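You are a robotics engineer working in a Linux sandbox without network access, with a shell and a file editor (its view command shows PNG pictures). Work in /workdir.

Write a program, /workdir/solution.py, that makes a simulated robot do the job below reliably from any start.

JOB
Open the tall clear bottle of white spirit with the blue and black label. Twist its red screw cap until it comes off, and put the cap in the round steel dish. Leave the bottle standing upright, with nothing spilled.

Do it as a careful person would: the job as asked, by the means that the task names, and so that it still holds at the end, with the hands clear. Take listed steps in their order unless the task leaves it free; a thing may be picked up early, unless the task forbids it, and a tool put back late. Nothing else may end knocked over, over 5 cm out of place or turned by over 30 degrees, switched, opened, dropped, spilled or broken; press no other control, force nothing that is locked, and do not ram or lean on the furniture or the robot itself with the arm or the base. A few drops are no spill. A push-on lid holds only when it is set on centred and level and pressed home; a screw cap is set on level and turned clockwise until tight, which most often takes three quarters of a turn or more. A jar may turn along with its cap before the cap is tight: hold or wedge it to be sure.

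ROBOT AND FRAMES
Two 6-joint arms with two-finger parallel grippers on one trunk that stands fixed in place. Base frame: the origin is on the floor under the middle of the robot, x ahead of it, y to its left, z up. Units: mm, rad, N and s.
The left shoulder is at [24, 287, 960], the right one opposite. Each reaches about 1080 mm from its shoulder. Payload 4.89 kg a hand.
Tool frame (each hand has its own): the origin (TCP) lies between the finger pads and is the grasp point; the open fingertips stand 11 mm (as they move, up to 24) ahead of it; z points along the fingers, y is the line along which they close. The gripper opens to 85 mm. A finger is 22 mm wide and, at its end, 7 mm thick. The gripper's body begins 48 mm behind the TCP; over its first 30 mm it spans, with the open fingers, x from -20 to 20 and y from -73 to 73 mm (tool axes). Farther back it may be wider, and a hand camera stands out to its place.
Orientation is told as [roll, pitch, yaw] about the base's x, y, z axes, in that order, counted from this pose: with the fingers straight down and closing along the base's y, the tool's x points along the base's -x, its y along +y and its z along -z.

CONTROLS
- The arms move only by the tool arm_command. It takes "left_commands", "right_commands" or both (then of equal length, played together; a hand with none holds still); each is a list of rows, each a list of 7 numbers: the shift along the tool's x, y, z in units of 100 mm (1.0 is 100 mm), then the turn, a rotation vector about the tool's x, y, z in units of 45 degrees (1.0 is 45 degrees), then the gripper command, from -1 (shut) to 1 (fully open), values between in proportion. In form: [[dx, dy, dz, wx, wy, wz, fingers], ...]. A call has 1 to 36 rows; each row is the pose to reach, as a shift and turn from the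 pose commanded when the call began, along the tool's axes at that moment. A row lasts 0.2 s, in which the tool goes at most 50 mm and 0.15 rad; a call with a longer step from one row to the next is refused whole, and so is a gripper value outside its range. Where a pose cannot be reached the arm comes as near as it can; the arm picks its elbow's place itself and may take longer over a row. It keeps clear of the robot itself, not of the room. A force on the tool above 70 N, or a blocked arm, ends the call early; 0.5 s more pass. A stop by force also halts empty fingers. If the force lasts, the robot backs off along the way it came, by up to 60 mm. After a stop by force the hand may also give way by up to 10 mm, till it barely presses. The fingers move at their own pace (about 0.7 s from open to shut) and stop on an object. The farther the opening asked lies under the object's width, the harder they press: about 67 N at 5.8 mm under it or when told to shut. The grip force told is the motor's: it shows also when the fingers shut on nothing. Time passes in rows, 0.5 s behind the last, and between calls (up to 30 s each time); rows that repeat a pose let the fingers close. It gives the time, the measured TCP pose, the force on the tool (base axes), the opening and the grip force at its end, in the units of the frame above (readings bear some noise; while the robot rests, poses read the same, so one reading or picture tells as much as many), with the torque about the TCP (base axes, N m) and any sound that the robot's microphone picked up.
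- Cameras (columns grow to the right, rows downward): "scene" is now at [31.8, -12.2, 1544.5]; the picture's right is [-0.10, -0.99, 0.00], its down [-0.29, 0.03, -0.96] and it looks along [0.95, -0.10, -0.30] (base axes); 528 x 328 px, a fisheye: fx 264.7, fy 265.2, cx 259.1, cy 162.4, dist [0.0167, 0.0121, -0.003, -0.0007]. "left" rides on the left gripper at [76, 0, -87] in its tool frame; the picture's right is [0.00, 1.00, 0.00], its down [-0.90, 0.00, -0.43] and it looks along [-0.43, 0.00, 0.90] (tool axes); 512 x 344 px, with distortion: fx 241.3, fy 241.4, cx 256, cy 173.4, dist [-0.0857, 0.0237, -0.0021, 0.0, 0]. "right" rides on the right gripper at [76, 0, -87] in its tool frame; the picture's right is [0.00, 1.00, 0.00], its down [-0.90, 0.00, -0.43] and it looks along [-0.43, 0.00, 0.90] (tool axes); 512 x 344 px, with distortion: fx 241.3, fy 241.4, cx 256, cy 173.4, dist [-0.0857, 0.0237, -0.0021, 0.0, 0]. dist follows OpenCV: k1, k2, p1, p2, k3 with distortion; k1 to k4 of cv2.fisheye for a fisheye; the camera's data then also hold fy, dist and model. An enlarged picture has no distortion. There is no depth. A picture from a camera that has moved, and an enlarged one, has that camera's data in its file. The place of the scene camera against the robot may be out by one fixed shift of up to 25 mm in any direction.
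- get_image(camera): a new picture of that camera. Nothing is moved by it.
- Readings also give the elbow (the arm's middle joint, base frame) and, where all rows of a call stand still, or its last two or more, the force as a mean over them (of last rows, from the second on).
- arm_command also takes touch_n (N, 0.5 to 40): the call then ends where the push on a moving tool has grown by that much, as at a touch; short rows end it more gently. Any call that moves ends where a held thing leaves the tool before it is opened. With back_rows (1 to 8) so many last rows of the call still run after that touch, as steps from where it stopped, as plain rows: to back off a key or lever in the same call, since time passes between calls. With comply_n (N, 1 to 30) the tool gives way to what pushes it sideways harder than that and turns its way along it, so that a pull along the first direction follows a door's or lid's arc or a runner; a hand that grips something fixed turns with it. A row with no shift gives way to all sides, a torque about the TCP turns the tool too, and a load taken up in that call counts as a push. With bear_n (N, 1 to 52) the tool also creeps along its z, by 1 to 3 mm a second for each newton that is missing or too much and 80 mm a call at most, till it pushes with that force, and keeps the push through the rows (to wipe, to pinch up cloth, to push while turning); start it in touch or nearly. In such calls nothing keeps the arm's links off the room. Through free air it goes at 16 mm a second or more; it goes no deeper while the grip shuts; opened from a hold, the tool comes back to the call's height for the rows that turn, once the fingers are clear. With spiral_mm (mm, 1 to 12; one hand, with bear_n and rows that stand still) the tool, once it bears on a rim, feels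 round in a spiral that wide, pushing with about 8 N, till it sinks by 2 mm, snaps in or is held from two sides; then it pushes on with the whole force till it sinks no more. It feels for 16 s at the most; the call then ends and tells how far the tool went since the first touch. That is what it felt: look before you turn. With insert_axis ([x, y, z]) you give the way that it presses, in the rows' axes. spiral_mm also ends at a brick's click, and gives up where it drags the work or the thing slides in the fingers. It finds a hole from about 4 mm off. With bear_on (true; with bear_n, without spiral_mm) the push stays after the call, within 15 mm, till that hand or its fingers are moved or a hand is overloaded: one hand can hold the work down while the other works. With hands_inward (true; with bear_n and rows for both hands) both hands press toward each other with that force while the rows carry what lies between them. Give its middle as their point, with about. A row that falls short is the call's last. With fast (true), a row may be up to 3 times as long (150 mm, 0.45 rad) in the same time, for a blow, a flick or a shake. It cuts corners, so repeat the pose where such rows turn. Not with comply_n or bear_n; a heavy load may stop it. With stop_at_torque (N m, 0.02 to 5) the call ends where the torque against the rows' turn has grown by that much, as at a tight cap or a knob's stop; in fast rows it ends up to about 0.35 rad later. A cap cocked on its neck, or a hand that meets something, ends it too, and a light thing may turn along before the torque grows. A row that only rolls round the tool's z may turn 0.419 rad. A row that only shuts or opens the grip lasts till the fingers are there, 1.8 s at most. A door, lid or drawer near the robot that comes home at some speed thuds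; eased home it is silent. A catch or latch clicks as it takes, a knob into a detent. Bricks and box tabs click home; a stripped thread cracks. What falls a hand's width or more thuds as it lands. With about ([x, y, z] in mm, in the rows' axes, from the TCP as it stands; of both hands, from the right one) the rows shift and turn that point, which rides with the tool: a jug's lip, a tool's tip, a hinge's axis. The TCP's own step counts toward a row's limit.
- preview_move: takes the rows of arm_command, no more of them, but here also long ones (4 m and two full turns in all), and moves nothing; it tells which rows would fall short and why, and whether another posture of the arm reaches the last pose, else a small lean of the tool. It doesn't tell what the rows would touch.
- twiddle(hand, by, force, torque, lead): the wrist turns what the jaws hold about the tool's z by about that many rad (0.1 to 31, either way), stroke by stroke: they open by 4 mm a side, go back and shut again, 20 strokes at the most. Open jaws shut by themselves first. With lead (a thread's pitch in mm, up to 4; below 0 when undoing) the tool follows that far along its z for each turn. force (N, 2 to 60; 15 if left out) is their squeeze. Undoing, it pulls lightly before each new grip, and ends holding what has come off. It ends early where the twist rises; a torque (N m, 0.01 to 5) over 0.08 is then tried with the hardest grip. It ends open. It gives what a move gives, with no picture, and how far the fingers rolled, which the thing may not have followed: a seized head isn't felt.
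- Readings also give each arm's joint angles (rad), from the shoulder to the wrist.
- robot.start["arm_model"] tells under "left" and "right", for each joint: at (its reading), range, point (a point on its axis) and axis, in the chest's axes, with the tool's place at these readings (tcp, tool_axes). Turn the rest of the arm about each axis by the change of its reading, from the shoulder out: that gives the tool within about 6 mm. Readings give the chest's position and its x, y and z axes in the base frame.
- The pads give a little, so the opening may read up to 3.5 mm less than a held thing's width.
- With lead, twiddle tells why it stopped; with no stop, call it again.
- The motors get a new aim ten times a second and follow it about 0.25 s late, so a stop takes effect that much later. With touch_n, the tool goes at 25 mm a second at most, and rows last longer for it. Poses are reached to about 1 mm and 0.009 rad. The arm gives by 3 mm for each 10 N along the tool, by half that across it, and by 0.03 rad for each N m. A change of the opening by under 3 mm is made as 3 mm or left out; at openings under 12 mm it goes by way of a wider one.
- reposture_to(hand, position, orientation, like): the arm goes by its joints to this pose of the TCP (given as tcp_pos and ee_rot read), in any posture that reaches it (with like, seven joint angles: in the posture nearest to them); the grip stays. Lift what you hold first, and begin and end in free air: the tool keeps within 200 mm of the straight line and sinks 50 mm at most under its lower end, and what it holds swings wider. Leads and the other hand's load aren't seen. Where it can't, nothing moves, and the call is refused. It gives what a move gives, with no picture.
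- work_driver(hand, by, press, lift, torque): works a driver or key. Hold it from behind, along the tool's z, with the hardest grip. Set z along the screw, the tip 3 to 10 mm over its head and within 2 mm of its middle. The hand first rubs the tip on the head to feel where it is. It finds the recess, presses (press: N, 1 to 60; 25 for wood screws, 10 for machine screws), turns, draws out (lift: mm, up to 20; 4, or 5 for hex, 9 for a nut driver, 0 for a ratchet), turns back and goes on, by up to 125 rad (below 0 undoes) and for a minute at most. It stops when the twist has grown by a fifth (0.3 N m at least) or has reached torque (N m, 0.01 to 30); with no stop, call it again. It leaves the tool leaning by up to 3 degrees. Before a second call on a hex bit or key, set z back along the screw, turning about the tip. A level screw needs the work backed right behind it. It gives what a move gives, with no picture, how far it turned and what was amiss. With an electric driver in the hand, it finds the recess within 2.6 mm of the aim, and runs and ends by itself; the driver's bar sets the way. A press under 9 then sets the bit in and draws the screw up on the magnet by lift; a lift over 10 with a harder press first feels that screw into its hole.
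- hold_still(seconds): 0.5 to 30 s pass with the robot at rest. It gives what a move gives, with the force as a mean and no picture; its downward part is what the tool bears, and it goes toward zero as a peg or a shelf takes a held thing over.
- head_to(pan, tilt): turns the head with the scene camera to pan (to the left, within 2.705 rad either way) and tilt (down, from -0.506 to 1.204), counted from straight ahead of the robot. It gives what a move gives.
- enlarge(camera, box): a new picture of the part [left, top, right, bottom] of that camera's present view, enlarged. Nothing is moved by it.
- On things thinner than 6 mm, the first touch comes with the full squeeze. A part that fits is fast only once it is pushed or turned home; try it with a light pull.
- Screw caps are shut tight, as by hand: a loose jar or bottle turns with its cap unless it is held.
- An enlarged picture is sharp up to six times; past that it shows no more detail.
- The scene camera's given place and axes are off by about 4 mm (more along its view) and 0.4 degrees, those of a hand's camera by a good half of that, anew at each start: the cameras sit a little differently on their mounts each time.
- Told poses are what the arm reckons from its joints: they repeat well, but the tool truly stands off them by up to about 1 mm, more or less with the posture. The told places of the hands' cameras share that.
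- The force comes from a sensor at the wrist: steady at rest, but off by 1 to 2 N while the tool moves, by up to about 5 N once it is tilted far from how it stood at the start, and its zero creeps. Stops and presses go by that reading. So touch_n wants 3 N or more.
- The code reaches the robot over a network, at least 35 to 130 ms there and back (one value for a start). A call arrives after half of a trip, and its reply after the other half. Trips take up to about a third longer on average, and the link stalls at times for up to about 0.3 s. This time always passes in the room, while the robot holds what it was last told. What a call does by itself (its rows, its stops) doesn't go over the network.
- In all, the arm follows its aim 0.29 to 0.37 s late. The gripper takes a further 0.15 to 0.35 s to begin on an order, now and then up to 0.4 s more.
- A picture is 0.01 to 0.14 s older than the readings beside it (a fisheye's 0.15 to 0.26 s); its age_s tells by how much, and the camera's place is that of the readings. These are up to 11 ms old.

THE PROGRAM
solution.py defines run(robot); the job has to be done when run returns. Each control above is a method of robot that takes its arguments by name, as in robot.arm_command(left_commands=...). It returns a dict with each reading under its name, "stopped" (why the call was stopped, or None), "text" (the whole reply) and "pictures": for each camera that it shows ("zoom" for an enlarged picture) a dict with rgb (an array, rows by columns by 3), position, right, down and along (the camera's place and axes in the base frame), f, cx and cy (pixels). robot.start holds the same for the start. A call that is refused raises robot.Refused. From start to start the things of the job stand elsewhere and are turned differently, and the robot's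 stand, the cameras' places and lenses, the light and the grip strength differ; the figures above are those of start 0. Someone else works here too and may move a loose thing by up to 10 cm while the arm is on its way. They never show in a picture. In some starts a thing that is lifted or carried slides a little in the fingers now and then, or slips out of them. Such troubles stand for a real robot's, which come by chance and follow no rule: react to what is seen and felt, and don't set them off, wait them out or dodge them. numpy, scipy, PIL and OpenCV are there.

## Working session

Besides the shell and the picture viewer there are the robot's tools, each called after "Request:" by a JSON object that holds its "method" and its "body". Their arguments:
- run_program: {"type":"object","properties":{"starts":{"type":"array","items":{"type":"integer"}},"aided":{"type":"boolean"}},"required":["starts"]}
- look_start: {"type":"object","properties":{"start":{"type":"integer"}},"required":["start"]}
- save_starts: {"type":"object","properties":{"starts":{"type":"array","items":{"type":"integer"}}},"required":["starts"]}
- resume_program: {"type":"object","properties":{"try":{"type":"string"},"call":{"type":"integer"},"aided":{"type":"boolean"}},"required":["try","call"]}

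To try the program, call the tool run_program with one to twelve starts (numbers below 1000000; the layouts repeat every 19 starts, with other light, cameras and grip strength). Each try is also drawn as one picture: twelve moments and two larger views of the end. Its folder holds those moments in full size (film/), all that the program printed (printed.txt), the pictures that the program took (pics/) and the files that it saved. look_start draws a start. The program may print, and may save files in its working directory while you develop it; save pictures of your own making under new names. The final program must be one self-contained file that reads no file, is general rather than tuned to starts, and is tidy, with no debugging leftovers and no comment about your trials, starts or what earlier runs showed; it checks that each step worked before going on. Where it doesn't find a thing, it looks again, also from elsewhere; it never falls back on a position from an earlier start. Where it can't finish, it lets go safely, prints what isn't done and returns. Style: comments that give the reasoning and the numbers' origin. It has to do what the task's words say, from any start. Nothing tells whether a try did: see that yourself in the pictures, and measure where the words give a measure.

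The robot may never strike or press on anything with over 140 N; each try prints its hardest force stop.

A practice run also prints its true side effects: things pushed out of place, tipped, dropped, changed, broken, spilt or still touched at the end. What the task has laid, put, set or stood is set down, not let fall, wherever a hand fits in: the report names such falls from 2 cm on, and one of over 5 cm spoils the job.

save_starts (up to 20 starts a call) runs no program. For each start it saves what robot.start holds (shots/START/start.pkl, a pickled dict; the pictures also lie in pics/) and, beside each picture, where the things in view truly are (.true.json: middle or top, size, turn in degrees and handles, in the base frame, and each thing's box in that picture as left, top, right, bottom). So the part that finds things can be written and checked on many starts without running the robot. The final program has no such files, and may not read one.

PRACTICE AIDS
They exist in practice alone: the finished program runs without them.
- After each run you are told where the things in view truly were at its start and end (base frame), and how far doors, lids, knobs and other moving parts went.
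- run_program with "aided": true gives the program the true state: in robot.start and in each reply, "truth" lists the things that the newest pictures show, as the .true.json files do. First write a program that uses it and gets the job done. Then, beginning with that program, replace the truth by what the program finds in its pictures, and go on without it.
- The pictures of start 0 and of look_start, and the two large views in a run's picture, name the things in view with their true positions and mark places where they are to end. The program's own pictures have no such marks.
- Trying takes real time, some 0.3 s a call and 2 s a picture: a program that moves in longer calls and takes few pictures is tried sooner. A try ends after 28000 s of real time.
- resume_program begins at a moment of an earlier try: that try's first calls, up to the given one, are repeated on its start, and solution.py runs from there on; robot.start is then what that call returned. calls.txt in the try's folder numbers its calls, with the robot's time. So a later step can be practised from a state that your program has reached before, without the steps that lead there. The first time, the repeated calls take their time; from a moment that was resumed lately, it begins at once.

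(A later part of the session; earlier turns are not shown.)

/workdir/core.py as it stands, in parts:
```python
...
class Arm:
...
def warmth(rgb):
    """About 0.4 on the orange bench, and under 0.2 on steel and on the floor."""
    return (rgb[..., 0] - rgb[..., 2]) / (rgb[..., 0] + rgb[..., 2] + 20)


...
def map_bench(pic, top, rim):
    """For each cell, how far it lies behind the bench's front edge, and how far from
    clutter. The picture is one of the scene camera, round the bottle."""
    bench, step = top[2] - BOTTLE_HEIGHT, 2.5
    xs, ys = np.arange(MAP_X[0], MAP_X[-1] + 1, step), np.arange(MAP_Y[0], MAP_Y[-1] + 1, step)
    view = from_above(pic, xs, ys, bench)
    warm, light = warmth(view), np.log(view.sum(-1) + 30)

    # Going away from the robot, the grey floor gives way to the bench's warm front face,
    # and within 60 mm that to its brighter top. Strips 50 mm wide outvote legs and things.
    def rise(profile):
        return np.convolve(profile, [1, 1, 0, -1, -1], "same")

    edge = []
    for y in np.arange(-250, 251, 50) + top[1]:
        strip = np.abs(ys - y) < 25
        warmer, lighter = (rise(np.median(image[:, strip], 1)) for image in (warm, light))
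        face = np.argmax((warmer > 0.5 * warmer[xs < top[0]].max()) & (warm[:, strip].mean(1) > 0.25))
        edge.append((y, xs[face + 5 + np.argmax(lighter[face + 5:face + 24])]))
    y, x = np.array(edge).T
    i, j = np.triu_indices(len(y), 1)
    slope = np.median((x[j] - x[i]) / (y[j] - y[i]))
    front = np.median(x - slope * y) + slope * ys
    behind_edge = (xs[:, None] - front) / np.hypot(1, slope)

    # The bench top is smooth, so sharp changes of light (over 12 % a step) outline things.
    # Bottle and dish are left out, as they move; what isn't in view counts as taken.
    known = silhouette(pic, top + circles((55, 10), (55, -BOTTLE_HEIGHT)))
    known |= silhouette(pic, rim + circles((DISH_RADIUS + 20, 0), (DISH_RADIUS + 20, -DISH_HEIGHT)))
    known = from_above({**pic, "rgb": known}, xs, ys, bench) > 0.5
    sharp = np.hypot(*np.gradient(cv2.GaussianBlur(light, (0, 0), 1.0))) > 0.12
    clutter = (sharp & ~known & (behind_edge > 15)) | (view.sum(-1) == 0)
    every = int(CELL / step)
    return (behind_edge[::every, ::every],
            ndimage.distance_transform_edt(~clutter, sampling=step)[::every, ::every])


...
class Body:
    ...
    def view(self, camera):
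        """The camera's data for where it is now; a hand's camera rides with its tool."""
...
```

```bash
cd /workdir && sed -n 420,900p core.py
```

```text
        turn = roll - self.roll(hand)
        if abs(turn) > 0.05:
            self.command(hand, np.zeros(3), UP * turn, int(np.ceil(abs(turn) / step)))

    def grip(self, hand, opening):
        self.opening[hand] = opening
        self.command(hand, np.zeros(3), np.zeros(3), 3)

    def grips(self, hand, least, most):
        return (least < self.now[hand + "_gripper_width"] < most
                and self.now[hand + "_finger_force"] > 8)

    def park(self, hand):
        """Up and aside, over the floor, where the arm hides nothing of the bench."""
        arm = self.arm[hand]
        place = arm.shoulder + [390, 0.1 * arm.shoulder[1], 260]
        self.roll_to(hand, np.clip(self.roll(hand), -1, 1))
        self.go(hand, place, tool_axes(0.0))

    def turn_head(self, pan, tilt):
        self.now = self.robot.head_to(pan=pan, tilt=tilt)
        self.views["scene"] = self.robot.get_image(camera="scene")["pictures"]["scene"]

    def view(self, camera):
        """The camera's data for where it is now; a hand's camera rides with its tool."""
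        view = self.views[camera]
        if camera == "scene":
            return view
        (then, then_axes), (pos, axes) = self.start_pose[camera], self.pose(camera)
        turn = axes @ then_axes.T
        return {**view, "position": pos + turn @ (view["position"] - then),
                **{axis: turn @ view[axis] for axis in ("right", "down", "along")}}

    def look(self, camera, centre, radius):
        """An enlarged picture of all within radius of centre."""
        view = self.view(camera)
        size = np.array(view["rgb"].shape[1::-1])
        half = min(view["f"] * radius / np.linalg.norm(centre - view["position"]), size[1] / 2)
        middle = np.clip(project(view, centre), half, size - half)
        box = [int(round(side)) for side in (*(middle - half), *(middle + half))]
        pic = self.robot.enlarge(camera=camera, box=box)["pictures"]["zoom"]
        return shifted(pic, self.camera_shift[camera])


# ---------------------------------------------------------------- the job

class Job(Body):

    def __init__(self, robot):
        super().__init__(robot)
        self.top = self.rim = self.home = None  # bottle's top, dish's rim, where the bottle belongs
        self.behind_edge = self.from_clutter = None
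        self.shape = SHUT_SHAPE
        self.calibrated = set()
        self.at_bottle = None  # the hand that is at the bottle's side
        self.empty_force = 0.0
        self.other_reds = []
        self.to_do = ["the bottle isn't open", "the cap isn't in the dish"]

    @property
    def bench(self):
        return self.top[2] - BOTTLE_HEIGHT

    # ---- finding things

    def survey(self):
        """Find bottle and dish with the scene camera, turning the head if need be."""
        for hand in OTHER:
            self.park(hand)
        for pan, tilt in ((0, 0.62), (-0.35, 0.62), (0.35, 0.62), (0, 0.35), (0, 0.9)):
            self.turn_head(pan, tilt)
            if self.find_bottle() and self.find_dish():
                return
        raise GiveUp("found no " + ("bottle" if self.top is None else "dish"))

    def find_bottle(self):
        """A red cap with the blue label under it, first in three wide views, then closely."""
        view = self.view("scene")
        for side in (0, 0.55, -0.55):
            wide = self.look("scene", view["position"] + 1000 * (view["along"] + side * view["right"]), 380)
            for rough, _ in top_candidates(wide, SHUT_SHAPE):
                close = self.look("scene", rough - 50 * UP, 150)
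                for top, _ in top_candidates(close, SHUT_SHAPE):
                    if has_blue_label(close, top):
                        self.top = top
                        return True
        return False

    def find_dish(self):
        """Search the bench to both sides of the bottle, in overlapping squares."""
        found = []
        for y in np.arange(-600, 601, 300):
            near = np.array([self.top[0] - 50, y, self.bench + DISH_HEIGHT])
            found.append(find_rim(self.look("scene", near, 270), near, 250))
        return any(self.see_dish("scene", rim) for rim, _ in sorted(found, key=lambda f: -f[1])[:2])

    def see_dish(self, camera, near=None):
        """Look for the dish within the 100 mm that someone may have moved it by.
        A rim in full view scores 0.7 to 1, other outlines under 0.45."""
        near = at_height(self.rim if near is None else near, self.bench + DISH_HEIGHT)
        rim, score = find_rim(self.look(camera, near, 210), near, 130)
        if score > 0.5:
            self.rim = rim
        return score > 0.5

    def sight_bottle(self, camera, radius):
        """(picture, outline, top) of the bottle's red part near its last place, or None."""
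        pic = self.look(camera, self.top - 15 * UP, radius)
        height = self.top[2] if self.calibrated else None
        for top, outline in top_candidates(pic, self.shape, height):
            if np.linalg.norm(top - self.top) < radius:
                return pic, outline, top
        return None

    def see_bottle(self, camera, radius=70):
        """Update the bottle's place. False if it isn't seen standing there."""
        seen = self.sight_bottle(camera, radius)
        if seen:
            self.top = at_height(seen[2], self.top[2]) if self.calibrated else seen[2]
        return bool(seen)

    def refind_bottle(self):
        if not any(self.see_bottle(camera, 170) for camera in ("scene", self.at_bottle) if camera):
            raise GiveUp("the bottle isn't seen standing upright")

    def calibrate(self, hand, rolls, radius):
        """Measure the bottle's top with the wrist at several rolls. The camera's mounting
        error, of up to as much as the fingers clear the bottle by, turns along with the
        wrist and so can be told from the top's true place."""
        sightings = []
        for roll in rolls:
            self.roll_to(hand, roll)
            sightings.append(self.sight_bottle(hand, radius))
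        sightings = [seen for seen in sightings if seen]
        if len(sightings) < 2:
            return False
        guess = sightings[-1][2]
        if self.calibrated:
            guess = at_height(guess, self.top[2])
        top, shift, left_over = fit_top([seen[:2] for seen in sightings], self.shape, guess,
                                        (50, 50, 1 if self.calibrated else 50), camera_spread=2.0)
        if left_over > 1.5:  # the views disagree: the bottle was moved meanwhile
            return False
        self.top = top
        self.camera_shift[hand] = self.camera_shift[hand] + shift
        self.calibrated.add(hand)
        return True

    def measure_scene(self):
        """Measure the top with the nearer hand, correct the scene camera's place (it may
        be 25 mm out) by it, and only then map the bench."""
        hand = min(OTHER, key=lambda h: apart(self.top, self.arm[h].shoulder))
        for _ in range(4):
            self.stand_off(hand, self.arm[hand].bearing(self.top))
            before = self.sight_bottle("scene", 150)
            if self.calibrate(hand, (1.5, -1.5, 0.0), 90):
                after = self.sight_bottle("scene", 150)
                if before and after and apart(before[2], after[2]) < MOVED:
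                    break
            self.calibrated.clear()
            self.refind_bottle()
        else:
            raise GiveUp("the bottle's place can't be measured")
        self.camera_shift["scene"] = fit_top([after[:2]], self.shape, self.top, 1e-3, 10.0)[1]
        self.leave_bottle()
        if not (self.see_dish("scene") or self.find_dish()):
            raise GiveUp("the dish isn't seen any more")
        pic = self.look("scene", at_height(self.top, self.bench) - [80, 0, 0], 420)
        self.behind_edge, self.from_clutter = map_bench(pic, self.top, self.rim)
        self.other_reds = [middle for middle, _ in self.scan_for_caps()
                           if not self.in_line_with_top(middle)]

    def scan_for_caps(self):
        found = []
        for y in np.arange(-600, 601, 400):
            found += loose_caps(self.look("scene", np.array([self.rim[0], y, self.bench]), 300), self.bench)
        return found

    def in_line_with_top(self, place):
        view = shifted(self.view("scene"), self.camera_shift["scene"])
        return np.linalg.norm(project(view, place) - project(view, self.top - 20 * UP)) < 10

    # ---- planning

    def hold_place(self, top, yaw):
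        """The palm meets the bottle when the TCP is 4 mm past its axis, and the pads
        lose it at 10 mm short of that axis: aim between."""
        return at_height(top, self.bench + HOLD_HEIGHT) - 2 * level(yaw)

    def hold_slack(self, hand, top, yaw):
        return self.arm[hand].slack(self.hold_place(top, yaw), tool_axes(yaw, HOLD_PITCH))

    def can_hold(self, hand, top):
        return self.hold_slack(hand, top, self.arm[hand].bearing(top)) > MIN_SLACK

    def crowding(self):
        """Cost of each cell for the bottle, and whether it can stand there at all."""
        to_dish = apart(CELLS, self.rim) - DISH_RADIUS - BOTTLE_RADIUS
        to_edge, to_clutter = self.behind_edge - BOTTLE_RADIUS, self.from_clutter - BOTTLE_RADIUS
        free = (to_dish > 12) & (to_edge > 8)
        return lack(to_dish, 45) + lack(to_edge, 30) + lack(to_clutter, 25) + 200 * ~free, free

    def ways(self, hand, yaw):
        beyond = self.hold_slack(hand, CELLS, yaw) < MIN_SLACK
        return cheapest_ways(1 + self.crowding()[0] + 200 * beyond, self.top)

    def bench_poses(self, hand, place):
        """Poses (tilt, roll, TCP, axes) that set the cap on the bench at place, or pick it
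        up there. The fingers lean outward no more than the reach demands; leaning fingers
        keep the camera behind them, so that they close across the lean."""
        arm = self.arm[hand]
        pos = at_height(place, self.bench + CAP_GRIP)
        for tilt in np.radians((0, 10, 20, 30)):
            yaw = arm.bearing(pos) if tilt else arm.heading(pos)
            rot = tool_axes(yaw, np.pi / 2 - tilt)
            if min(arm.slack(pos, rot), arm.slack(pos - 80 * rot[:, 2], rot)) > MIN_SLACK:
                return [(tilt, roll, pos, tool_axes(yaw, np.pi / 2 - tilt, roll))
                        for roll in ((0.0,) if tilt else (0.0, -1.3, 1.3, -2.6, 2.6))]
        return []

    def room_for(self, hand, pose, obstacles):
        """Clearance of the arm on its way down to one of the bench poses."""
        _, _, pos, rot = pose
        return np.min([clearance(self.arm[hand].balls(pos + rise * UP, rot), obstacles)
                       for rise in (0, 50, 100, 150)], axis=0)

    def work_spot(self, holder):
        """(cost, spot) of the best spot to open the bottle at with this holder. The cost
        is the length of the carry, plus what is given up in room and in reach."""
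        twister, yaw = OTHER[holder], self.arm[holder].bearing(self.top)
        poses = self.bench_poses(twister, self.rim)
        if not poses:
            return np.inf, None
        crowding, free = self.crowding()
        way = self.ways(holder, yaw)[0]
        spots = at_height(np.vstack([self.top[:2], CELLS[free]]), self.top[2])
        cost = np.r_[0, 300 + way[free] + 30 * crowding[free]]  # leaving it in place is best
        slack = np.minimum(self.arm[twister].slack(spots + OVER_TOP * UP, tool_axes(0.0)),
                           self.hold_slack(holder, spots, yaw))
        spots, cost, slack = (values[slack > MIN_SLACK] for values in (spots, cost, slack))
        if not len(spots):
            return np.inf, None
        held = np.concatenate([bottle_balls(spots), self.arm[holder].balls(
            self.hold_place(spots, yaw), tool_axes(yaw, HOLD_PITCH))], -2)
        room = np.max([self.room_for(twister, pose, held) for pose in poses], axis=0)
        cost += 60 * lack(slack, 20) + 20 * lack(np.maximum(room, -10), 40) + 1000 * poses[0][0]
        return cost.min(), spots[cost.argmin()]

    def plan(self):
        """The hand to take the bottle next, and the spot for the bottle. If the only hand
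        that reaches it is needed as the twister, it first brings it nearer to the other."""
        hands = [hand for hand in OTHER if self.can_hold(hand, self.top)]
        plans = [(*self.work_spot(hand), hand) for hand in hands]
        cost, spot, hand = min(plans, key=lambda plan: plan[0], default=(np.inf, None, None))
        if np.isfinite(cost):
            return hand, spot
        if len(hands) != 1 or not self.bench_poses(hands[0], self.rim):
            raise GiveUp("the bottle or the dish is out of reach")
        return hands[0], self.handover_spot(hands[0], OTHER[hands[0]])

    def handover_spot(self, giver, taker):
        crowding, free = self.crowding()
        shared = free & (apart(CELLS, self.top) > MOVED)
        for hand in (giver, taker):
            shared &= self.hold_slack(hand, CELLS, self.arm[hand].bearing(self.top)) > 25
        if not shared.any():
            raise GiveUp("there is no spot that both hands reach")
        cost = self.ways(giver, self.arm[giver].bearing(self.top))[0] + 30 * crowding
        return at_height(CELLS[shared][cost[shared].argmin()], self.top[2])

    # ---- handling the bottle

    def stand_off(self, hand, yaw):
        """Face the cap from 220 mm: out of touch even if the bottle comes 100 mm nearer."""
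        if self.at_bottle not in (None, hand):
            self.leave_bottle()
        self.at_bottle = hand
        self.go(hand, self.top - 220 * level(yaw) + 10 * UP, tool_axes(yaw, HOLD_PITCH))

    def back_off(self, hand, distance):
        """Draw the hand straight back, level, so that its fingers pass the bottle."""
        pos, rot = self.pose(hand)
        ahead = np.cross(rot[:, 1], UP)
        self.move(hand, pos - distance * ahead + 0.3 * distance * UP, rot, step=20)

    def leave_bottle(self):
        if self.at_bottle:
            self.park(self.at_bottle)
            self.at_bottle = None

    def take_bottle(self, hand, goal):
        """Grip the bottle, facing so that goal is in reach too. False, with the hand backed
        off and the bottle found anew, if it turns out to stand elsewhere."""
        arm, planned = self.arm[hand], self.top
        yaw = arm.bearing(max(planned, goal, key=lambda place: apart(place, arm.shoulder)))
        rot, ahead = tool_axes(yaw, HOLD_PITCH), level(yaw)
        if self.at_bottle != hand or hand not in self.calibrated:
            self.stand_off(hand, yaw)
            if hand not in self.calibrated and not self.calibrate(hand, (1.5, -1.5, 0.0), 90):
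                self.refind_bottle()
                return False

        # The bottle tips at a touch too light to feel, and falls once pushed by 55 mm. So the
        # hand comes in shorter steps than that and looks after each, riding high enough to
        # see the cap. The scene camera watches over the last stretch.
        there = True
        for back in (160, 115, 70):
            self.go(hand, self.hold_place(self.top, yaw) - back * ahead + 45 * UP, rot, step=25)
            there = self.see_bottle(hand) and apart(self.top, planned) < MOVED
            if not there:
                break
        for back in (35, 0) if there else ():
            there = self.move(hand, self.hold_place(self.top, yaw) - back * (ahead - 0.3 * UP),
                              rot, step=5, touch_n=6)
            seen = self.sight_bottle("scene", 150)
            there = there and (not seen or apart(seen[2], self.top) < MOVED)
            if not there:
                break
        if there:
            self.empty_force = self.now[hand + "_force"][2]
            self.grip(hand, HOLD_OPENING)
            if self.holds_bottle(hand):
                if self.home is None:
                    self.home = self.top
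                return True
            self.grip(hand, FULLY_OPEN)
        self.back_off(hand, max(160 - apart(self.pose(hand)[0], planned), 20))
        self.refind_bottle()
        return False

    def holds_bottle(self, hand):
        return self.grips(hand, HOLD_OPENING - 1, 2 * BOTTLE_RADIUS)

    def bears_bottle(self, hand):
        """The bottle weighs 5.5 N; with under half of that on the hand, the bench has it."""
        return self.holds_bottle(hand) and self.empty_force - self.now[hand + "_force"][2] > 2.7

    def carry_bottle(self, hand, goal):
        """Carry the gripped bottle toward goal, set it down and let go. The carry ends early
        if the bottle slides down onto the bench; the caller then takes it anew."""
        pos, rot = self.pose(hand)
        ahead = np.cross(rot[:, 1], UP)
        yaw, to_hand = np.arctan2(ahead[1], ahead[0]), pos - self.top + CARRY_HEIGHT * UP
        going = self.move(hand, self.top + to_hand, rot, step=4)
        for _ in range(15):
            if not (going and self.bears_bottle(hand)) or apart(self.top, goal) < 3:
                break
            self.see_dish("scene")  # it may have been moved into the way
            way = self.ways(hand, yaw)[1](goal)
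            further = way[(apart(way, self.top) > 55) & (apart(way, goal) > 20)]
            stage = at_height(further[0] if len(further) else goal, self.top[2])
            going = self.move(hand, stage + to_hand, rot, step=12)
            self.top = at_height(self.pose(hand)[0] - to_hand, self.top[2])
        self.release_bottle(hand)

    def release_bottle(self, hand):
        """Lower the bottle till the bench takes its weight, open, back off and see it stand."""
        for _ in range(3):
            if self.bears_bottle(hand):
                self.move(hand, self.pose(hand)[0] - (CARRY_HEIGHT + 3) * UP, step=2, touch_n=4)
        self.grip(hand, FULLY_OPEN)
        self.back_off(hand, 140)
        if not self.see_bottle(hand):
            self.refind_bottle()

    def hold_for_opening(self):
        """Get the bottle to a spot that the twister reaches, and hold it. Gives the holder."""
        hand = spot = None
        for _ in range(14):
            if spot is None or apart(self.top, spot) < MOVED or self.home is None:
                hand, spot = self.plan()
            in_place = apart(self.top, spot) < 1
            if not self.take_bottle(hand, spot):
                spot = None
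            elif in_place:
                return hand
            else:
                self.carry_bottle(hand, spot)
                self.see_dish("scene")
        raise GiveUp("got no hold of the bottle")

    def return_bottle(self):
        """Put the bottle back where it stood, and take the hand away."""
        for _ in range(14):
            hand = self.at_bottle
            held = hand is not None and self.holds_bottle(hand)
            self.see_dish("scene")
            goal = self.home_spot()
            if apart(self.top, goal) < MOVED:
                if held:
                    self.release_bottle(hand)
                    continue
                self.leave_bottle()
                return
            able = [h for h in OTHER if self.can_hold(h, goal)]
            if not able:
                break
            if hand not in able:
                if held:
                    self.release_bottle(hand)
                hand, held = able[0], False
            if not self.can_hold(hand, self.top):
                hand, goal = OTHER[hand], self.handover_spot(OTHER[hand], hand)
            if held or self.take_bottle(hand, goal):
                self.carry_bottle(hand, goal)
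        raise GiveUp("the bottle isn't back in its place")

    def home_spot(self):
        """The bottle's own place, or the nearest free one if the dish now stands there."""
        if apart(self.home, self.rim) > DISH_RADIUS + BOTTLE_RADIUS + 10 or apart(self.top, self.home) < MOVED:
            return self.home
        free = CELLS[self.crowding()[1]]
        return at_height(free[apart(free, self.home).argmin()], self.top[2])

    # ---- handling the cap

    def holds_cap(self, hand):
        return self.grips(hand, CAP_HEIGHT - 4, CAP_WIDTH + 8)

    def take_cap(self, hand):
        """Shut the fingers on the cap, with the wrist wound clockwise, ready to unscrew."""
        heading = self.arm[hand].heading(self.top)
        self.go(hand, self.top + OVER_TOP * UP, tool_axes(heading))
        for _ in range(3):
            if self.calibrate(hand, (-0.7, 0.85, 2.4), 60):
                rot = tool_axes(heading, roll=2.4)
                self.go(hand, self.top + 25 * UP, rot, step=10)
                if self.move(hand, self.top + (CAP_GRIP - CAP_HEIGHT) * UP, rot, step=5, touch_n=6):
                    self.grip(hand, 0.0)
                    if self.grips(hand, CAP_WIDTH - 4, CAP_WIDTH + 3):
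                        return
                    self.grip(hand, FULLY_OPEN)
                self.go(hand, self.top + OVER_TOP * UP, rot, step=10)
        raise GiveUp("got no hold of the cap")

    def unscrew(self, hand):
        """Twist the cap till it is off, and lift it clear of the neck."""
        # The seal gives within 0.5 rad. If the torque (0.05 N m on a loose cap) is still there
        # after that, the bottle turns in the holder, which then needs its firmest safe grip.
        for opening in (HOLD_OPENING, HOLD_OPENING - 3):
            if opening != self.opening[OTHER[hand]]:
                self.grip(OTHER[hand], opening)
            self.roll_to(hand, self.roll(hand) - 0.8, step=0.08)
            if abs(self.now[hand + "_moment"][2]) < 0.3:
                break
        else:
            raise GiveUp("the cap doesn't come loose")
        if opening != HOLD_OPENING:
            self.grip(OTHER[hand], HOLD_OPENING)

        # The thread is about one turn long. Only a cap that is off rises without a pull.
        for _ in range(3):
            self.now = self.robot.twiddle(hand=hand, by=-9.0, force=30.0, torque=1.5, lead=-THREAD_PITCH)
            if not self.holds_cap(hand):
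                self.grip(hand, 0.0)
            pos, rot = self.pose(hand)
            if self.move(hand, at_height(pos, self.top[2] + OVER_TOP), rot, step=4, touch_n=8):
                self.shape = OPEN_SHAPE
                if self.see_bottle("scene", 100) or not self.sight_shut_bottle():
                    return
                self.shape = SHUT_SHAPE
                self.grip(hand, FULLY_OPEN)
            self.move(hand, pos, rot, step=4, touch_n=8)
        raise GiveUp("the cap doesn't come off")

    def sight_shut_bottle(self):
        pic = self.look("scene", self.top - 15 * UP, 100)
        return any(apart(top, self.top) < MOVED for top, _ in top_candidates(pic, SHUT_SHAPE, self.top[2]))

    def obstacles(self):
        balls = [bottle_balls(self.top)]
        if self.at_bottle:
            balls.append(self.arm[self.at_bottle].balls(*self.pose(self.at_bottle)))
        return np.concatenate(balls)

    def dish_pose(self, hand):
        """The roomiest pose that sets the cap in the dish, and its room. The dish's flat
        floor leaves 20 mm of play round the open fingers, if the middle won't do."""
        options = []
        for aside in (np.zeros(3), *(20 * CIRCLE[::8])):
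            for pose in self.bench_poses(hand, self.rim + aside):
```

```bash
cd /workdir && cat dev.py && cat t6.py && cat kin.py && cat mont.py
```

```text
# ================= development wrapper (not part of the final program)
import functools as _ft, pickle as _pk, time as _tm
np.set_printoptions(precision=1, suppress=True, linewidth=220)
_log = open('log.txt', 'w'); _T = {}; _J = []; _pics = []
def _w(*a): print(*a, file=_log, flush=True)
class _Spy:
    def __init__(s, r): s.r = r; s.start = r.start; s.Refused = r.Refused; s.n = 0
    def __getattr__(s, name):
        def f(**kw):
            s.n += 1
            out = getattr(s.r, name)(**kw)
            t = out.get('truth')
            for x in (t['things'] if isinstance(t, dict) else t or []):
                _T[x['name']] = x
            if name == 'enlarge':
                _pics.append((s.n, kw['camera'], out['pictures']['zoom'], {k: v for k, v in _T.items() if k in ('lid', 'white spirit bottle', 'steel parts dish')}, {k: v.copy() for k, v in _J[0].camera_shift.items()}))
            if name in ('arm_command', 'twiddle'):
                h = kw.get('hand') or ('left' if 'left_commands' in kw else 'right')
                ex = [l for l in out['text'].split('\n') if 'joints allow' not in l and not l.startswith(('left_', 'right_', 'time_s', 'chest', 'head'))]
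                _w('    #%d %.1f %s %s' % (s.n, out['time_s'], name[:3], h[0]), out[h + '_tcp_pos'], 'F', out[h + '_force'], 'Mz', out[h + '_moment'][2], 'w', out[h + '_gripper_width'], out[h + '_finger_force'], 'q', out[h + '_joint angles'][3], out[h + '_joint angles'][6], [e[:110] for e in ex] or '')
            return out
        return f
def _short(v):
    if isinstance(v, dict): return 'pic'
    if isinstance(v, (tuple, list)): return '(' + ','.join(_short(x) for x in v) + ')'
    if isinstance(v, np.ndarray): return str(v) if v.size < 4 else 'arr'
    return '%.2f' % v if isinstance(v, float) else str(v)
def _wrap(name):
    g = getattr(Job, name)
    @_ft.wraps(g)
    def f(self, *a, **k):
        r = g(self, *a, **k); e = ''
        b, d = _T.get('white spirit bottle'), _T.get('steel parts dish')
        if 'dish' in name and self.rim is not None: e = 'rim %s' % self.rim + (' err %s' % (self.rim[:2] - d['centre'][:2]) if d else '')
        elif self.top is not None: e = 'top %s' % self.top + (' err %s tilt %s yaw %s' % (self.top - b['centre'] - [0, 0, 125], b['tilt'], b['yaw']) if b else '')
        if name in ('calibrate', 'measure_scene'): e += ' shift %s' % {c[0]: str(v) for c, v in self.camera_shift.items()}
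        if name in ('take_bottle',) and b and r: e += ' tcp-axis(tool) %s' % (self.pose(a[0])[1].T @ (self.pose(a[0])[0] - at_height(b['centre'], self.pose(a[0])[0][2])))
        if 'cap' in name and 'lid' in _T: e += ' lid %s %s' % (_T['lid']['centre'], _T['lid'].get('tilt'))
        _w('#%d %s%s -> %s' % (self.robot.n, name, _short(a), _short(r)), e)
        return r
    setattr(Job, name, f)
for _n in ('find_bottle find_dish see_dish see_bottle refind_bottle calibrate measure_scene work_spot plan take_bottle carry_bottle release_bottle '
           'return_bottle take_cap unscrew dish_pose put_cap find_cap cap_in_dish pick_up_cap grasp_loose_cap let_go').split():
    if hasattr(Job, _n): _wrap(_n)
_fr = find_rim
def find_rim(*a):
    r = _fr(*a); _w('      rim score %.2f' % r[1], r[0]); return r
_init = Job.__init__
def _i(self, robot): _J.append(self); _init(self, robot)
Job.__init__ = _i
_run = run
def run(robot):
    try: _run(_Spy(robot))
    finally:
        j = _J[0]; _pk.dump(dict(pics=_pics, edge=j.behind_edge, clutter=j.from_clutter), open('dev.pkl', 'wb'))
import pickle,numpy as np,cv2,time
from core import *
import kin
from mont import mont
np.set_printoptions(precision=1,suppress=True,linewidth=200)
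class R: pass
ims=[]
for i in range(19,31):
    D=pickle.load(open(f'runs/010_start{i}/data.pkl','rb'))
    t=np.array(D['side0']['T']['white spirit bottle']['centre'])+[0,0,125.]
    d=at_height(D['scene']['T']['steel parts dish']['centre'],842)
    t0=time.time()
    o=[[str(c[0]-t) for c in top_candidates(D[k]['pic'],SHUT_SHAPE,h)] for k,h in (('bench',None),('cap_scene',None),('side0z',None),('side1z',1046),('side2z',1046))]
    p=D['cap_scene']['pic']; top,ol=top_candidates(p,SHUT_SHAPE)[0]
    sh=fit_top([(p,ol)],SHUT_SHAPE,t,1e-3,10.)[1]
    e,c=map_bench(shifted(D['bench']['pic'],sh),t,d)
    print(i,*o,has_blue_label(p,top),sh,'edge',MAP_X[0]-e[0,70],'%.1fs'%(time.time()-t0))
    v=from_above(shifted(D['bench']['pic'],sh),np.arange(450,1200,2.5),np.arange(-700,701,2.5),800).astype(np.uint8)[...,::-1].copy()
    m=cv2.resize(((c<38)|(e<38)).astype(np.uint8),v.shape[1::-1])>0; v[m]=v[m]//2+np.array([100,0,0],np.uint8); ims.append(v[::-1,::-1].copy())
mont(ims,'m.png',3,530)
for i in range(19):
    r=R(); r.start=kin.load(i); j=Job(r); T=kin.truth(i)
    j.top=np.array(T['white spirit bottle']['centre'])+[0,0,125.]; j.rim=at_height(T['steel parts dish']['centre'],842)
    ed={4:665,11:665,8:762,17:762,12:712}.get(i,712); j.behind_edge=CELLS[...,0]-ed; j.from_clutter=j.behind_edge*0+100
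    t0=time.time(); print(i,j.top[:2],j.rim[:2],[(h[0],'%.0f'%w[0],w[1]) for h in OTHER if j.can_hold(h,j.top) for w in [j.work_spot(h)]],'%.1fs'%(time.time()-t0))
import numpy as np, pickle, json
from scipy.spatial.transform import Rotation as Rot
from scipy.optimize import least_squares
def load(i): return pickle.load(open(f'/workdir/shots/{i}/start.pkl','rb'))
def truth(i):
    t=json.load(open(f'/workdir/shots/{i}/pics/000_scene.true.json'))['things']
    return {x['name']:x for x in t}
class Arm:
    def __init__(s,st,h):
        m=st['arm_model'][h]; s.m=m
        s.at=np.array(m['at']); s.pt=np.array(m['point']); s.ax=np.array(m['axis']); s.rng=np.array(m['range'])
        s.c=np.array(st['chest position']); s.tcp=np.array(m['tcp']); s.R=np.array(m['tool_axes']).T
    def fk(s,q):
        R=np.eye(3); t=np.zeros(3); pts=[]
        for i in range(7):
            pts.append(R@s.pt[i]+t+s.c)
            if i==2: continue
            a=s.ax[i]/np.linalg.norm(s.ax[i])
            Ri=Rot.from_rotvec(a*(q[i]-s.at[i])).as_matrix()
            t=R@(s.pt[i]-Ri@s.pt[i])+t; R=R@Ri
        return R@s.tcp+t+s.c, R@s.R, pts
    def ik(s,p,R,q0=None):
        idx=[0,1,3,4,5,6]
        q=np.array(s.at if q0 is None else q0,float)
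        def f(x):
            q[idx]=x; pp,RR,_=s.fk(q)
            return np.r_[pp-p,300*Rot.from_matrix(RR@R.T).as_rotvec()]
        r=least_squares(f,np.clip(q[idx],s.rng[idx,0]+1e-4,s.rng[idx,1]-1e-4),bounds=(s.rng[idx,0],s.rng[idx,1]))
        q[idx]=r.x
        return q.copy(),np.linalg.norm(r.fun)
def side(yaw,pitch):
    z=np.array([np.cos(yaw)*np.cos(pitch),np.sin(yaw)*np.cos(pitch),-np.sin(pitch)])
    y=np.array([-np.sin(yaw),np.cos(yaw),0])
    return np.c_[np.cross(y,z),y,z]
import cv2
def project(pic,P):
    d=np.asarray(P,float)-pic['position']
    x,y,z=d@pic['right'],d@pic['down'],d@pic['along']
    k=pic.get('dist')
    if pic.get('model')=='fisheye':
        r=np.hypot(x,y)+1e-9; th=np.arctan2(r,z); t2=th*th
        s=th*(1+t2*(k[0]+t2*(k[1]+t2*(k[2]+t2*k[3]))))/r
        a,b=x*s,y*s
    else:
        a,b=x/z,y/z
        if k is not None:
            r2=a*a+b*b; s=1+r2*(k[0]+r2*(k[1]+r2*k[4]))
            a,b=a*s+2*k[2]*a*b+k[3]*(r2+2*a*a), b*s+k[2]*(r2+2*b*b)+2*k[3]*a*b
    return np.stack([pic['cx']+pic['f']*a,pic['cy']+pic.get('fy',pic['f'])*b],-1)
def topview(pic,z=800,x0=550,x1=1300,y0=-800,y1=800,res=3):
    X,Y=np.meshgrid(np.arange(x1,x0,-res),np.arange(y1,y0,-res),indexing='ij')
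    uv=project(pic,np.stack([X,Y,X*0+z],-1)).astype(np.float32)
    return cv2.remap(pic['rgb'],uv[...,0],uv[...,1],cv2.INTER_LINEAR)
import sys,cv2,numpy as np,os
def mont(files,out,cols=3,w=528,h=None,label=True):
    ims=[]
    for f in files:
        im=cv2.imread(f) if isinstance(f,str) else f
        s=w/im.shape[1]; im=cv2.resize(im,None,fx=s,fy=s,interpolation=cv2.INTER_AREA if s<1 else cv2.INTER_CUBIC)
        if isinstance(f,str) and label: cv2.putText(im,f.split('/')[-3][-9:]+' '+os.path.basename(f)[:-4] if f.count('/')>1 else f,(3,14),0,0.45,(0,255,0),1)
        ims.append(im)
    H=max(i.shape[0] for i in ims)
    ims=[cv2.copyMakeBorder(i,0,H-i.shape[0],0,max(0,w-i.shape[1]),0)[:,:w] for i in ims]
    while len(ims)%cols: ims.append(ims[0]*0)
    cv2.imwrite(out,np.vstack([np.hstack(ims[r:r+cols]) for r in range(0,len(ims),cols)]))
if __name__=='__main__':
    mont(sys.argv[3:],'/workdir/m.png',int(sys.argv[1]),int(sys.argv[2]))
```

```bash
cd /workdir && sed -n 895,1012p core.py
```

```text
    def dish_pose(self, hand):
        """The roomiest pose that sets the cap in the dish, and its room. The dish's flat
        floor leaves 20 mm of play round the open fingers, if the middle won't do."""
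        options = []
        for aside in (np.zeros(3), *(20 * CIRCLE[::8])):
            for pose in self.bench_poses(hand, self.rim + aside):
                room = self.room_for(hand, pose, self.obstacles())
                cost = lack(room, 30) + 0.3 * aside.any() + 3 * pose[0] + 0.02 * abs(pose[1] - self.roll(hand))
                options.append((cost, pose, room))
        if not options:
            raise GiveUp("the dish is out of reach")
        return min(options, key=lambda option: option[0])[1:]

    def over_bench(self, hand, pos, rot):
        """Travel to above pos at a height that clears the bottle."""
        arm, high = self.arm[hand], self.top[2] + OVER_TOP
        here, axes = self.pose(hand)
        if here[2] < high - 10:
            self.move(hand, arm.within_reach(at_height(here, high), axes), axes)
        self.move(hand, arm.within_reach(at_height(pos, high), rot), rot)

    def put_cap(self, hand):
        """Set the held cap down in the dish. False if it is lost on the way."""
        for _ in range(5):
            self.see_dish("scene")
            (_, roll, pos, rot), room = self.dish_pose(hand)
            if room < 10 and self.at_bottle:
                self.return_bottle()
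                continue
            planned = self.rim
            self.roll_to(hand, roll)
            self.over_bench(hand, pos, rot)
            if self.holds_cap(hand) and not self.see_dish(hand) and not self.find_dish():
                raise GiveUp("the dish isn't seen any more")
            if self.holds_cap(hand) and apart(self.rim, planned) < MOVED:
                # A last look from 80 mm, where the cap is still well over the rim.
                pos, planned = pos + self.rim - planned, self.rim
                self.move(hand, pos - 80 * rot[:, 2], rot)
                self.see_dish(hand)
            if not self.holds_cap(hand):
                return False
            if apart(self.rim, planned) < MOVED:
                self.set_cap_down(hand, pos, rot)
                return True
        raise GiveUp("the dish doesn't stay in one place")

    def set_cap_down(self, hand, pos, rot):
        self.move(hand, pos - 30 * rot[:, 2], rot, step=15)
        self.move(hand, pos + 10 * rot[:, 2], rot, step=3, touch_n=4)
        self.grip(hand, LOOSE_ROUND_CAP)
        self.move(hand, pos - 80 * rot[:, 2], rot, step=20)

    def find_cap(self, camera, near):
        """(middle, yaw) of the loose cap close to near, or None."""
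        found = loose_caps(self.look(camera, at_height(near, self.bench), 110), self.bench)
        return min((cap for cap in found if apart(cap[0], near) < 100),
                   key=lambda cap: apart(cap[0], near), default=None)

    def cap_in_dish(self, camera):
        self.see_dish(camera)
        cap = self.find_cap(camera, self.rim)
        return cap is not None and apart(cap[0], self.rim) < DISH_RADIUS - 15

    def withdraw(self, hand):
        pos, rot = self.pose(hand)
        self.over_bench(hand, pos, rot)
        self.park(hand)
        self.grip(hand, FULLY_OPEN)

    def pick_up_cap(self):
        """Find a cap that got away and pick it up. Gives the hand that has it, or None."""
        caps = [middle for middle, _ in self.scan_for_caps() if not self.in_line_with_top(middle)
                and all(apart(middle, red) > MOVED for red in self.other_reds)]
        for middle in sorted(caps, key=lambda middle: apart(middle, self.rim)):
            for hand in sorted(OTHER, key=lambda h: apart(middle, self.arm[h].shoulder)):
                poses = self.bench_poses(hand, middle)
                if poses and self.bench_poses(hand, self.rim) and self.grasp_loose_cap(hand, poses):
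                    return hand
        return None

    def grasp_loose_cap(self, hand, poses):
        return False

    # ---- the whole job

    def do(self):
        self.survey()
        self.measure_scene()
        twister = OTHER[self.hold_for_opening()]
        self.take_cap(twister)
        self.unscrew(twister)
        self.to_do.pop(0)
        placed = self.put_cap(twister) and self.cap_in_dish(twister)
        self.withdraw(twister)
        self.return_bottle()
        for _ in range(4):
            if placed:
                break
            hand = self.pick_up_cap()
            if hand:
                placed = self.put_cap(hand) and self.cap_in_dish(hand)
                self.withdraw(hand)
        else:
            raise GiveUp("the cap got away")
        self.to_do.pop(0)

    def let_go(self):
        pass


def run(robot):
    job = Job(robot)
    try:
        job.do()
        print("Done: the cap is in the dish, and the open bottle stands in its place.")
    except (GiveUp, robot.Refused) as reason:
        job.let_go()
        print(f"Not done: {'; '.join(job.to_do + [str(reason)])}.")
```

```bash
cd /workdir && ls runs runs/010_start19 && cat shots/0/pics/000_scene.true.json | head -c 2500
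```

```text
runs:
002_start0
003_start2
004_start2
005_start2
006_start2
007_start2
008_start2
009_start2
010_start19
010_start20
010_start21
010_start22
010_start23
010_start24
010_start25
010_start26
010_start27
010_start28
010_start29
010_start30

runs/010_start19:
calls.txt
data.pkl
film
film.png
pics
printed.txt
solution.py
{"time_s": 0.0, "things": [{"name": "white spirit bottle", "centre": [766.0, -44.0, 921.0], "size": [76.0, 76.0, 243.0], "yaw": 141.0, "tilt": 0, "foot_top_z": [800.0, 1043.0], "box": [236, 245, 258, 299]}, {"name": "steel parts dish", "centre": [825.0, -230.0, 821.0], "size": [150.0, 146.0, 42.0], "yaw": 71.0, "tilt": 0, "foot_top_z": [800.0, 842.0], "box": [274, 258, 314, 288]}, {"name": "lid", "centre": [766.0, -44.0, 1035.0], "size": [35.0, 35.0, 22.0], "yaw": 141.0, "tilt": 0, "foot_top_z": [1024.0, 1046.0], "box": [241, 237, 252, 247]}]}
```

```bash
cd /workdir && python3 - <<'EOF'
s=open('core.py').read()
old=s[s.index("    edge = []\n    for y in np.arange(-250"):s.index("    y, x = np.array(edge).T")]
new='''    edge = []
    for y in np.arange(-250, 251, 50) + top[1]:
        strip = np.abs(ys - y) < 25
        warmer, lighter = (rise(np.median(image[:, strip], 1)) for image in (warm, light))
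        face = np.argmax(warmer * (in_view[:, strip].all(1) & (xs < top[0])))
        edge.append((y, xs[face + 5 + np.argmax(lighter[face + 5:face + 24])]))
'''
s=s.replace(old,new)
s=s.replace('''    warm, light = warmth(view), np.log(view.sum(-1) + 30)
''','''    warm, light = warmth(view), np.log(view.sum(-1) + 30)
    in_view = ndimage.binary_erosion(view.sum(-1) > 0, iterations=5)
''')
s=s.replace("clutter = (sharp & ~known & (behind_edge > 15)) | (view.sum(-1) == 0)","clutter = (sharp & ~known & (behind_edge > 15)) | ~in_view")
open('core.py','w').write(s)
EOF
python3 t6.py | cut -c1-260 | head -12 | awk '{print $1, $(NF-2), $(NF-1), $NF}'
```

```text
19 edge 711.1404145308704 0.2s
20 edge 710.0 0.2s
21 edge 711.118192651576 0.2s
22 edge 714.1504044123665 0.2s
23 edge 662.5 0.2s
24 edge 712.5 0.1s
25 edge 710.0 0.2s
26 edge 711.5717303738054 0.2s
27 edge 760.0 0.2s
28 edge 711.4669269804683 0.2s
29 edge 712.4544965433425 0.2s
30 edge 662.5 0.2s
```

View /workdir/m.png

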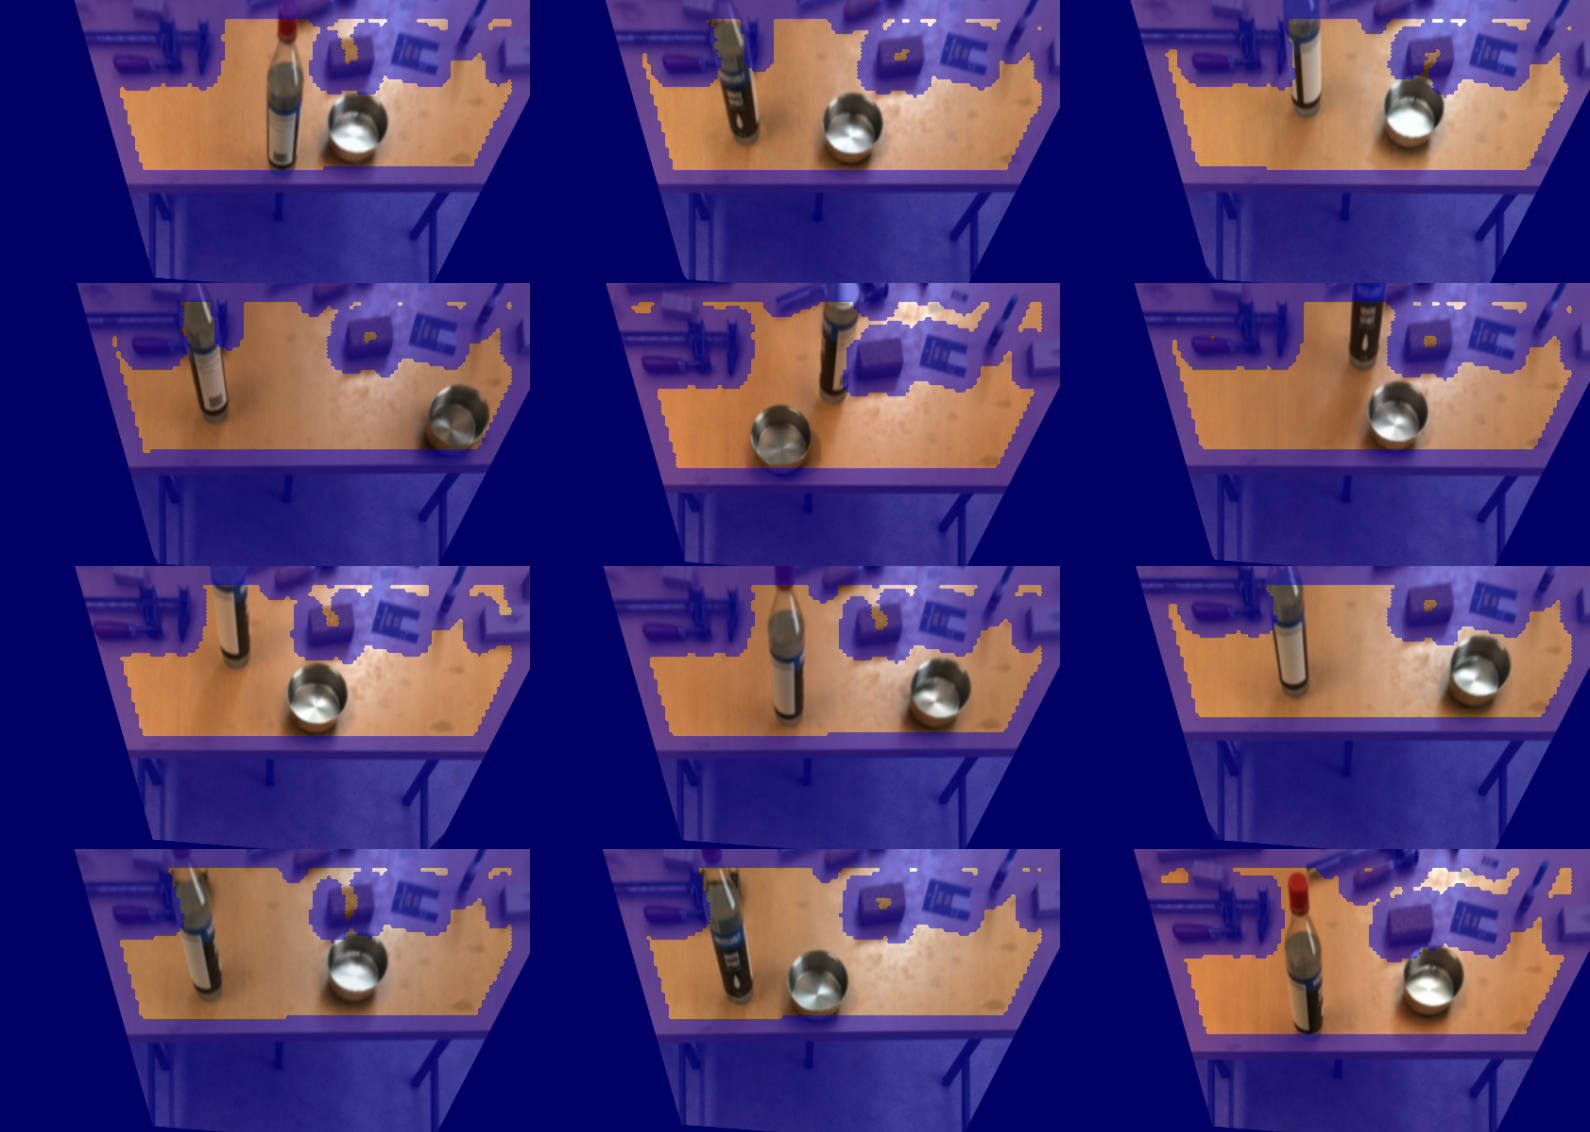

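```bash
cd /workdir && cat core.py dev.py > solution.py && python3 -c "import solution" && rm -f log.txt
```

```text
(no output)
```

Request:
{"method": "run_program", "body": {"starts": [2], "aided": true}}

```text
start 2: the program ran to its end; ended at 38 s after 52 calls; force stops 0; side effects: none; picture: runs/011_start2/film.png
truly, at the start (base frame, mm): white spirit bottle middle [920.0, 48.0, 921.0], turned 71.0 degrees; steel parts dish middle [865.0, -221.0, 821.0], turned 180.0 degrees
truly, at the end (base frame, mm): white spirit bottle middle [920.0, 48.0, 921.0], turned 71.0 degrees; steel parts dish middle [865.0, -221.0, 821.0], turned 180.0 degrees; lid middle [920.0, 48.0, 1035.0], turned 71.0 degrees; spare bar clamp pad middle [1013.0, 169.0, 813.0], slid to 0.0 (shut -3.0, open 28.0); spare bar clamp screw handle middle [1013.0, 284.0, 813.0], turned to 0.0 degrees (shut -432.0, open 4032.0); spare bar clamp clutch lever middle [1057.0, 213.0, 813.0], turned to -0.0 degrees (shut 0.0, open 14.0); spare bar clamp jaw middle [1066.0, 197.0, 813.0], slid to 60.0 (shut 30.0, open 325.0)
truly, parts that move: spare bar clamp screw handle turns from -432 (shut) to 4032 (open) degrees: 0 at the start, 0 to 0 on the way, 0 at the end; spare bar clamp jaw slides from 30 (shut) to 325 (open) mm: 60 at the start, 60 to 60 on the way, 60 at the end; spare bar clamp pad slides from -3 (shut) to 28 (open) mm: 0 at the start, 0 to 0 on the way, 0 at the end; spare bar clamp clutch lever turns from 0 (shut) to 14 (open) degrees: -0 at the start, -0 to -0 on the way, -0 at the end
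Not done: the bottle isn't open; the cap isn't in the dish; the bottle's place can't be measured.
```

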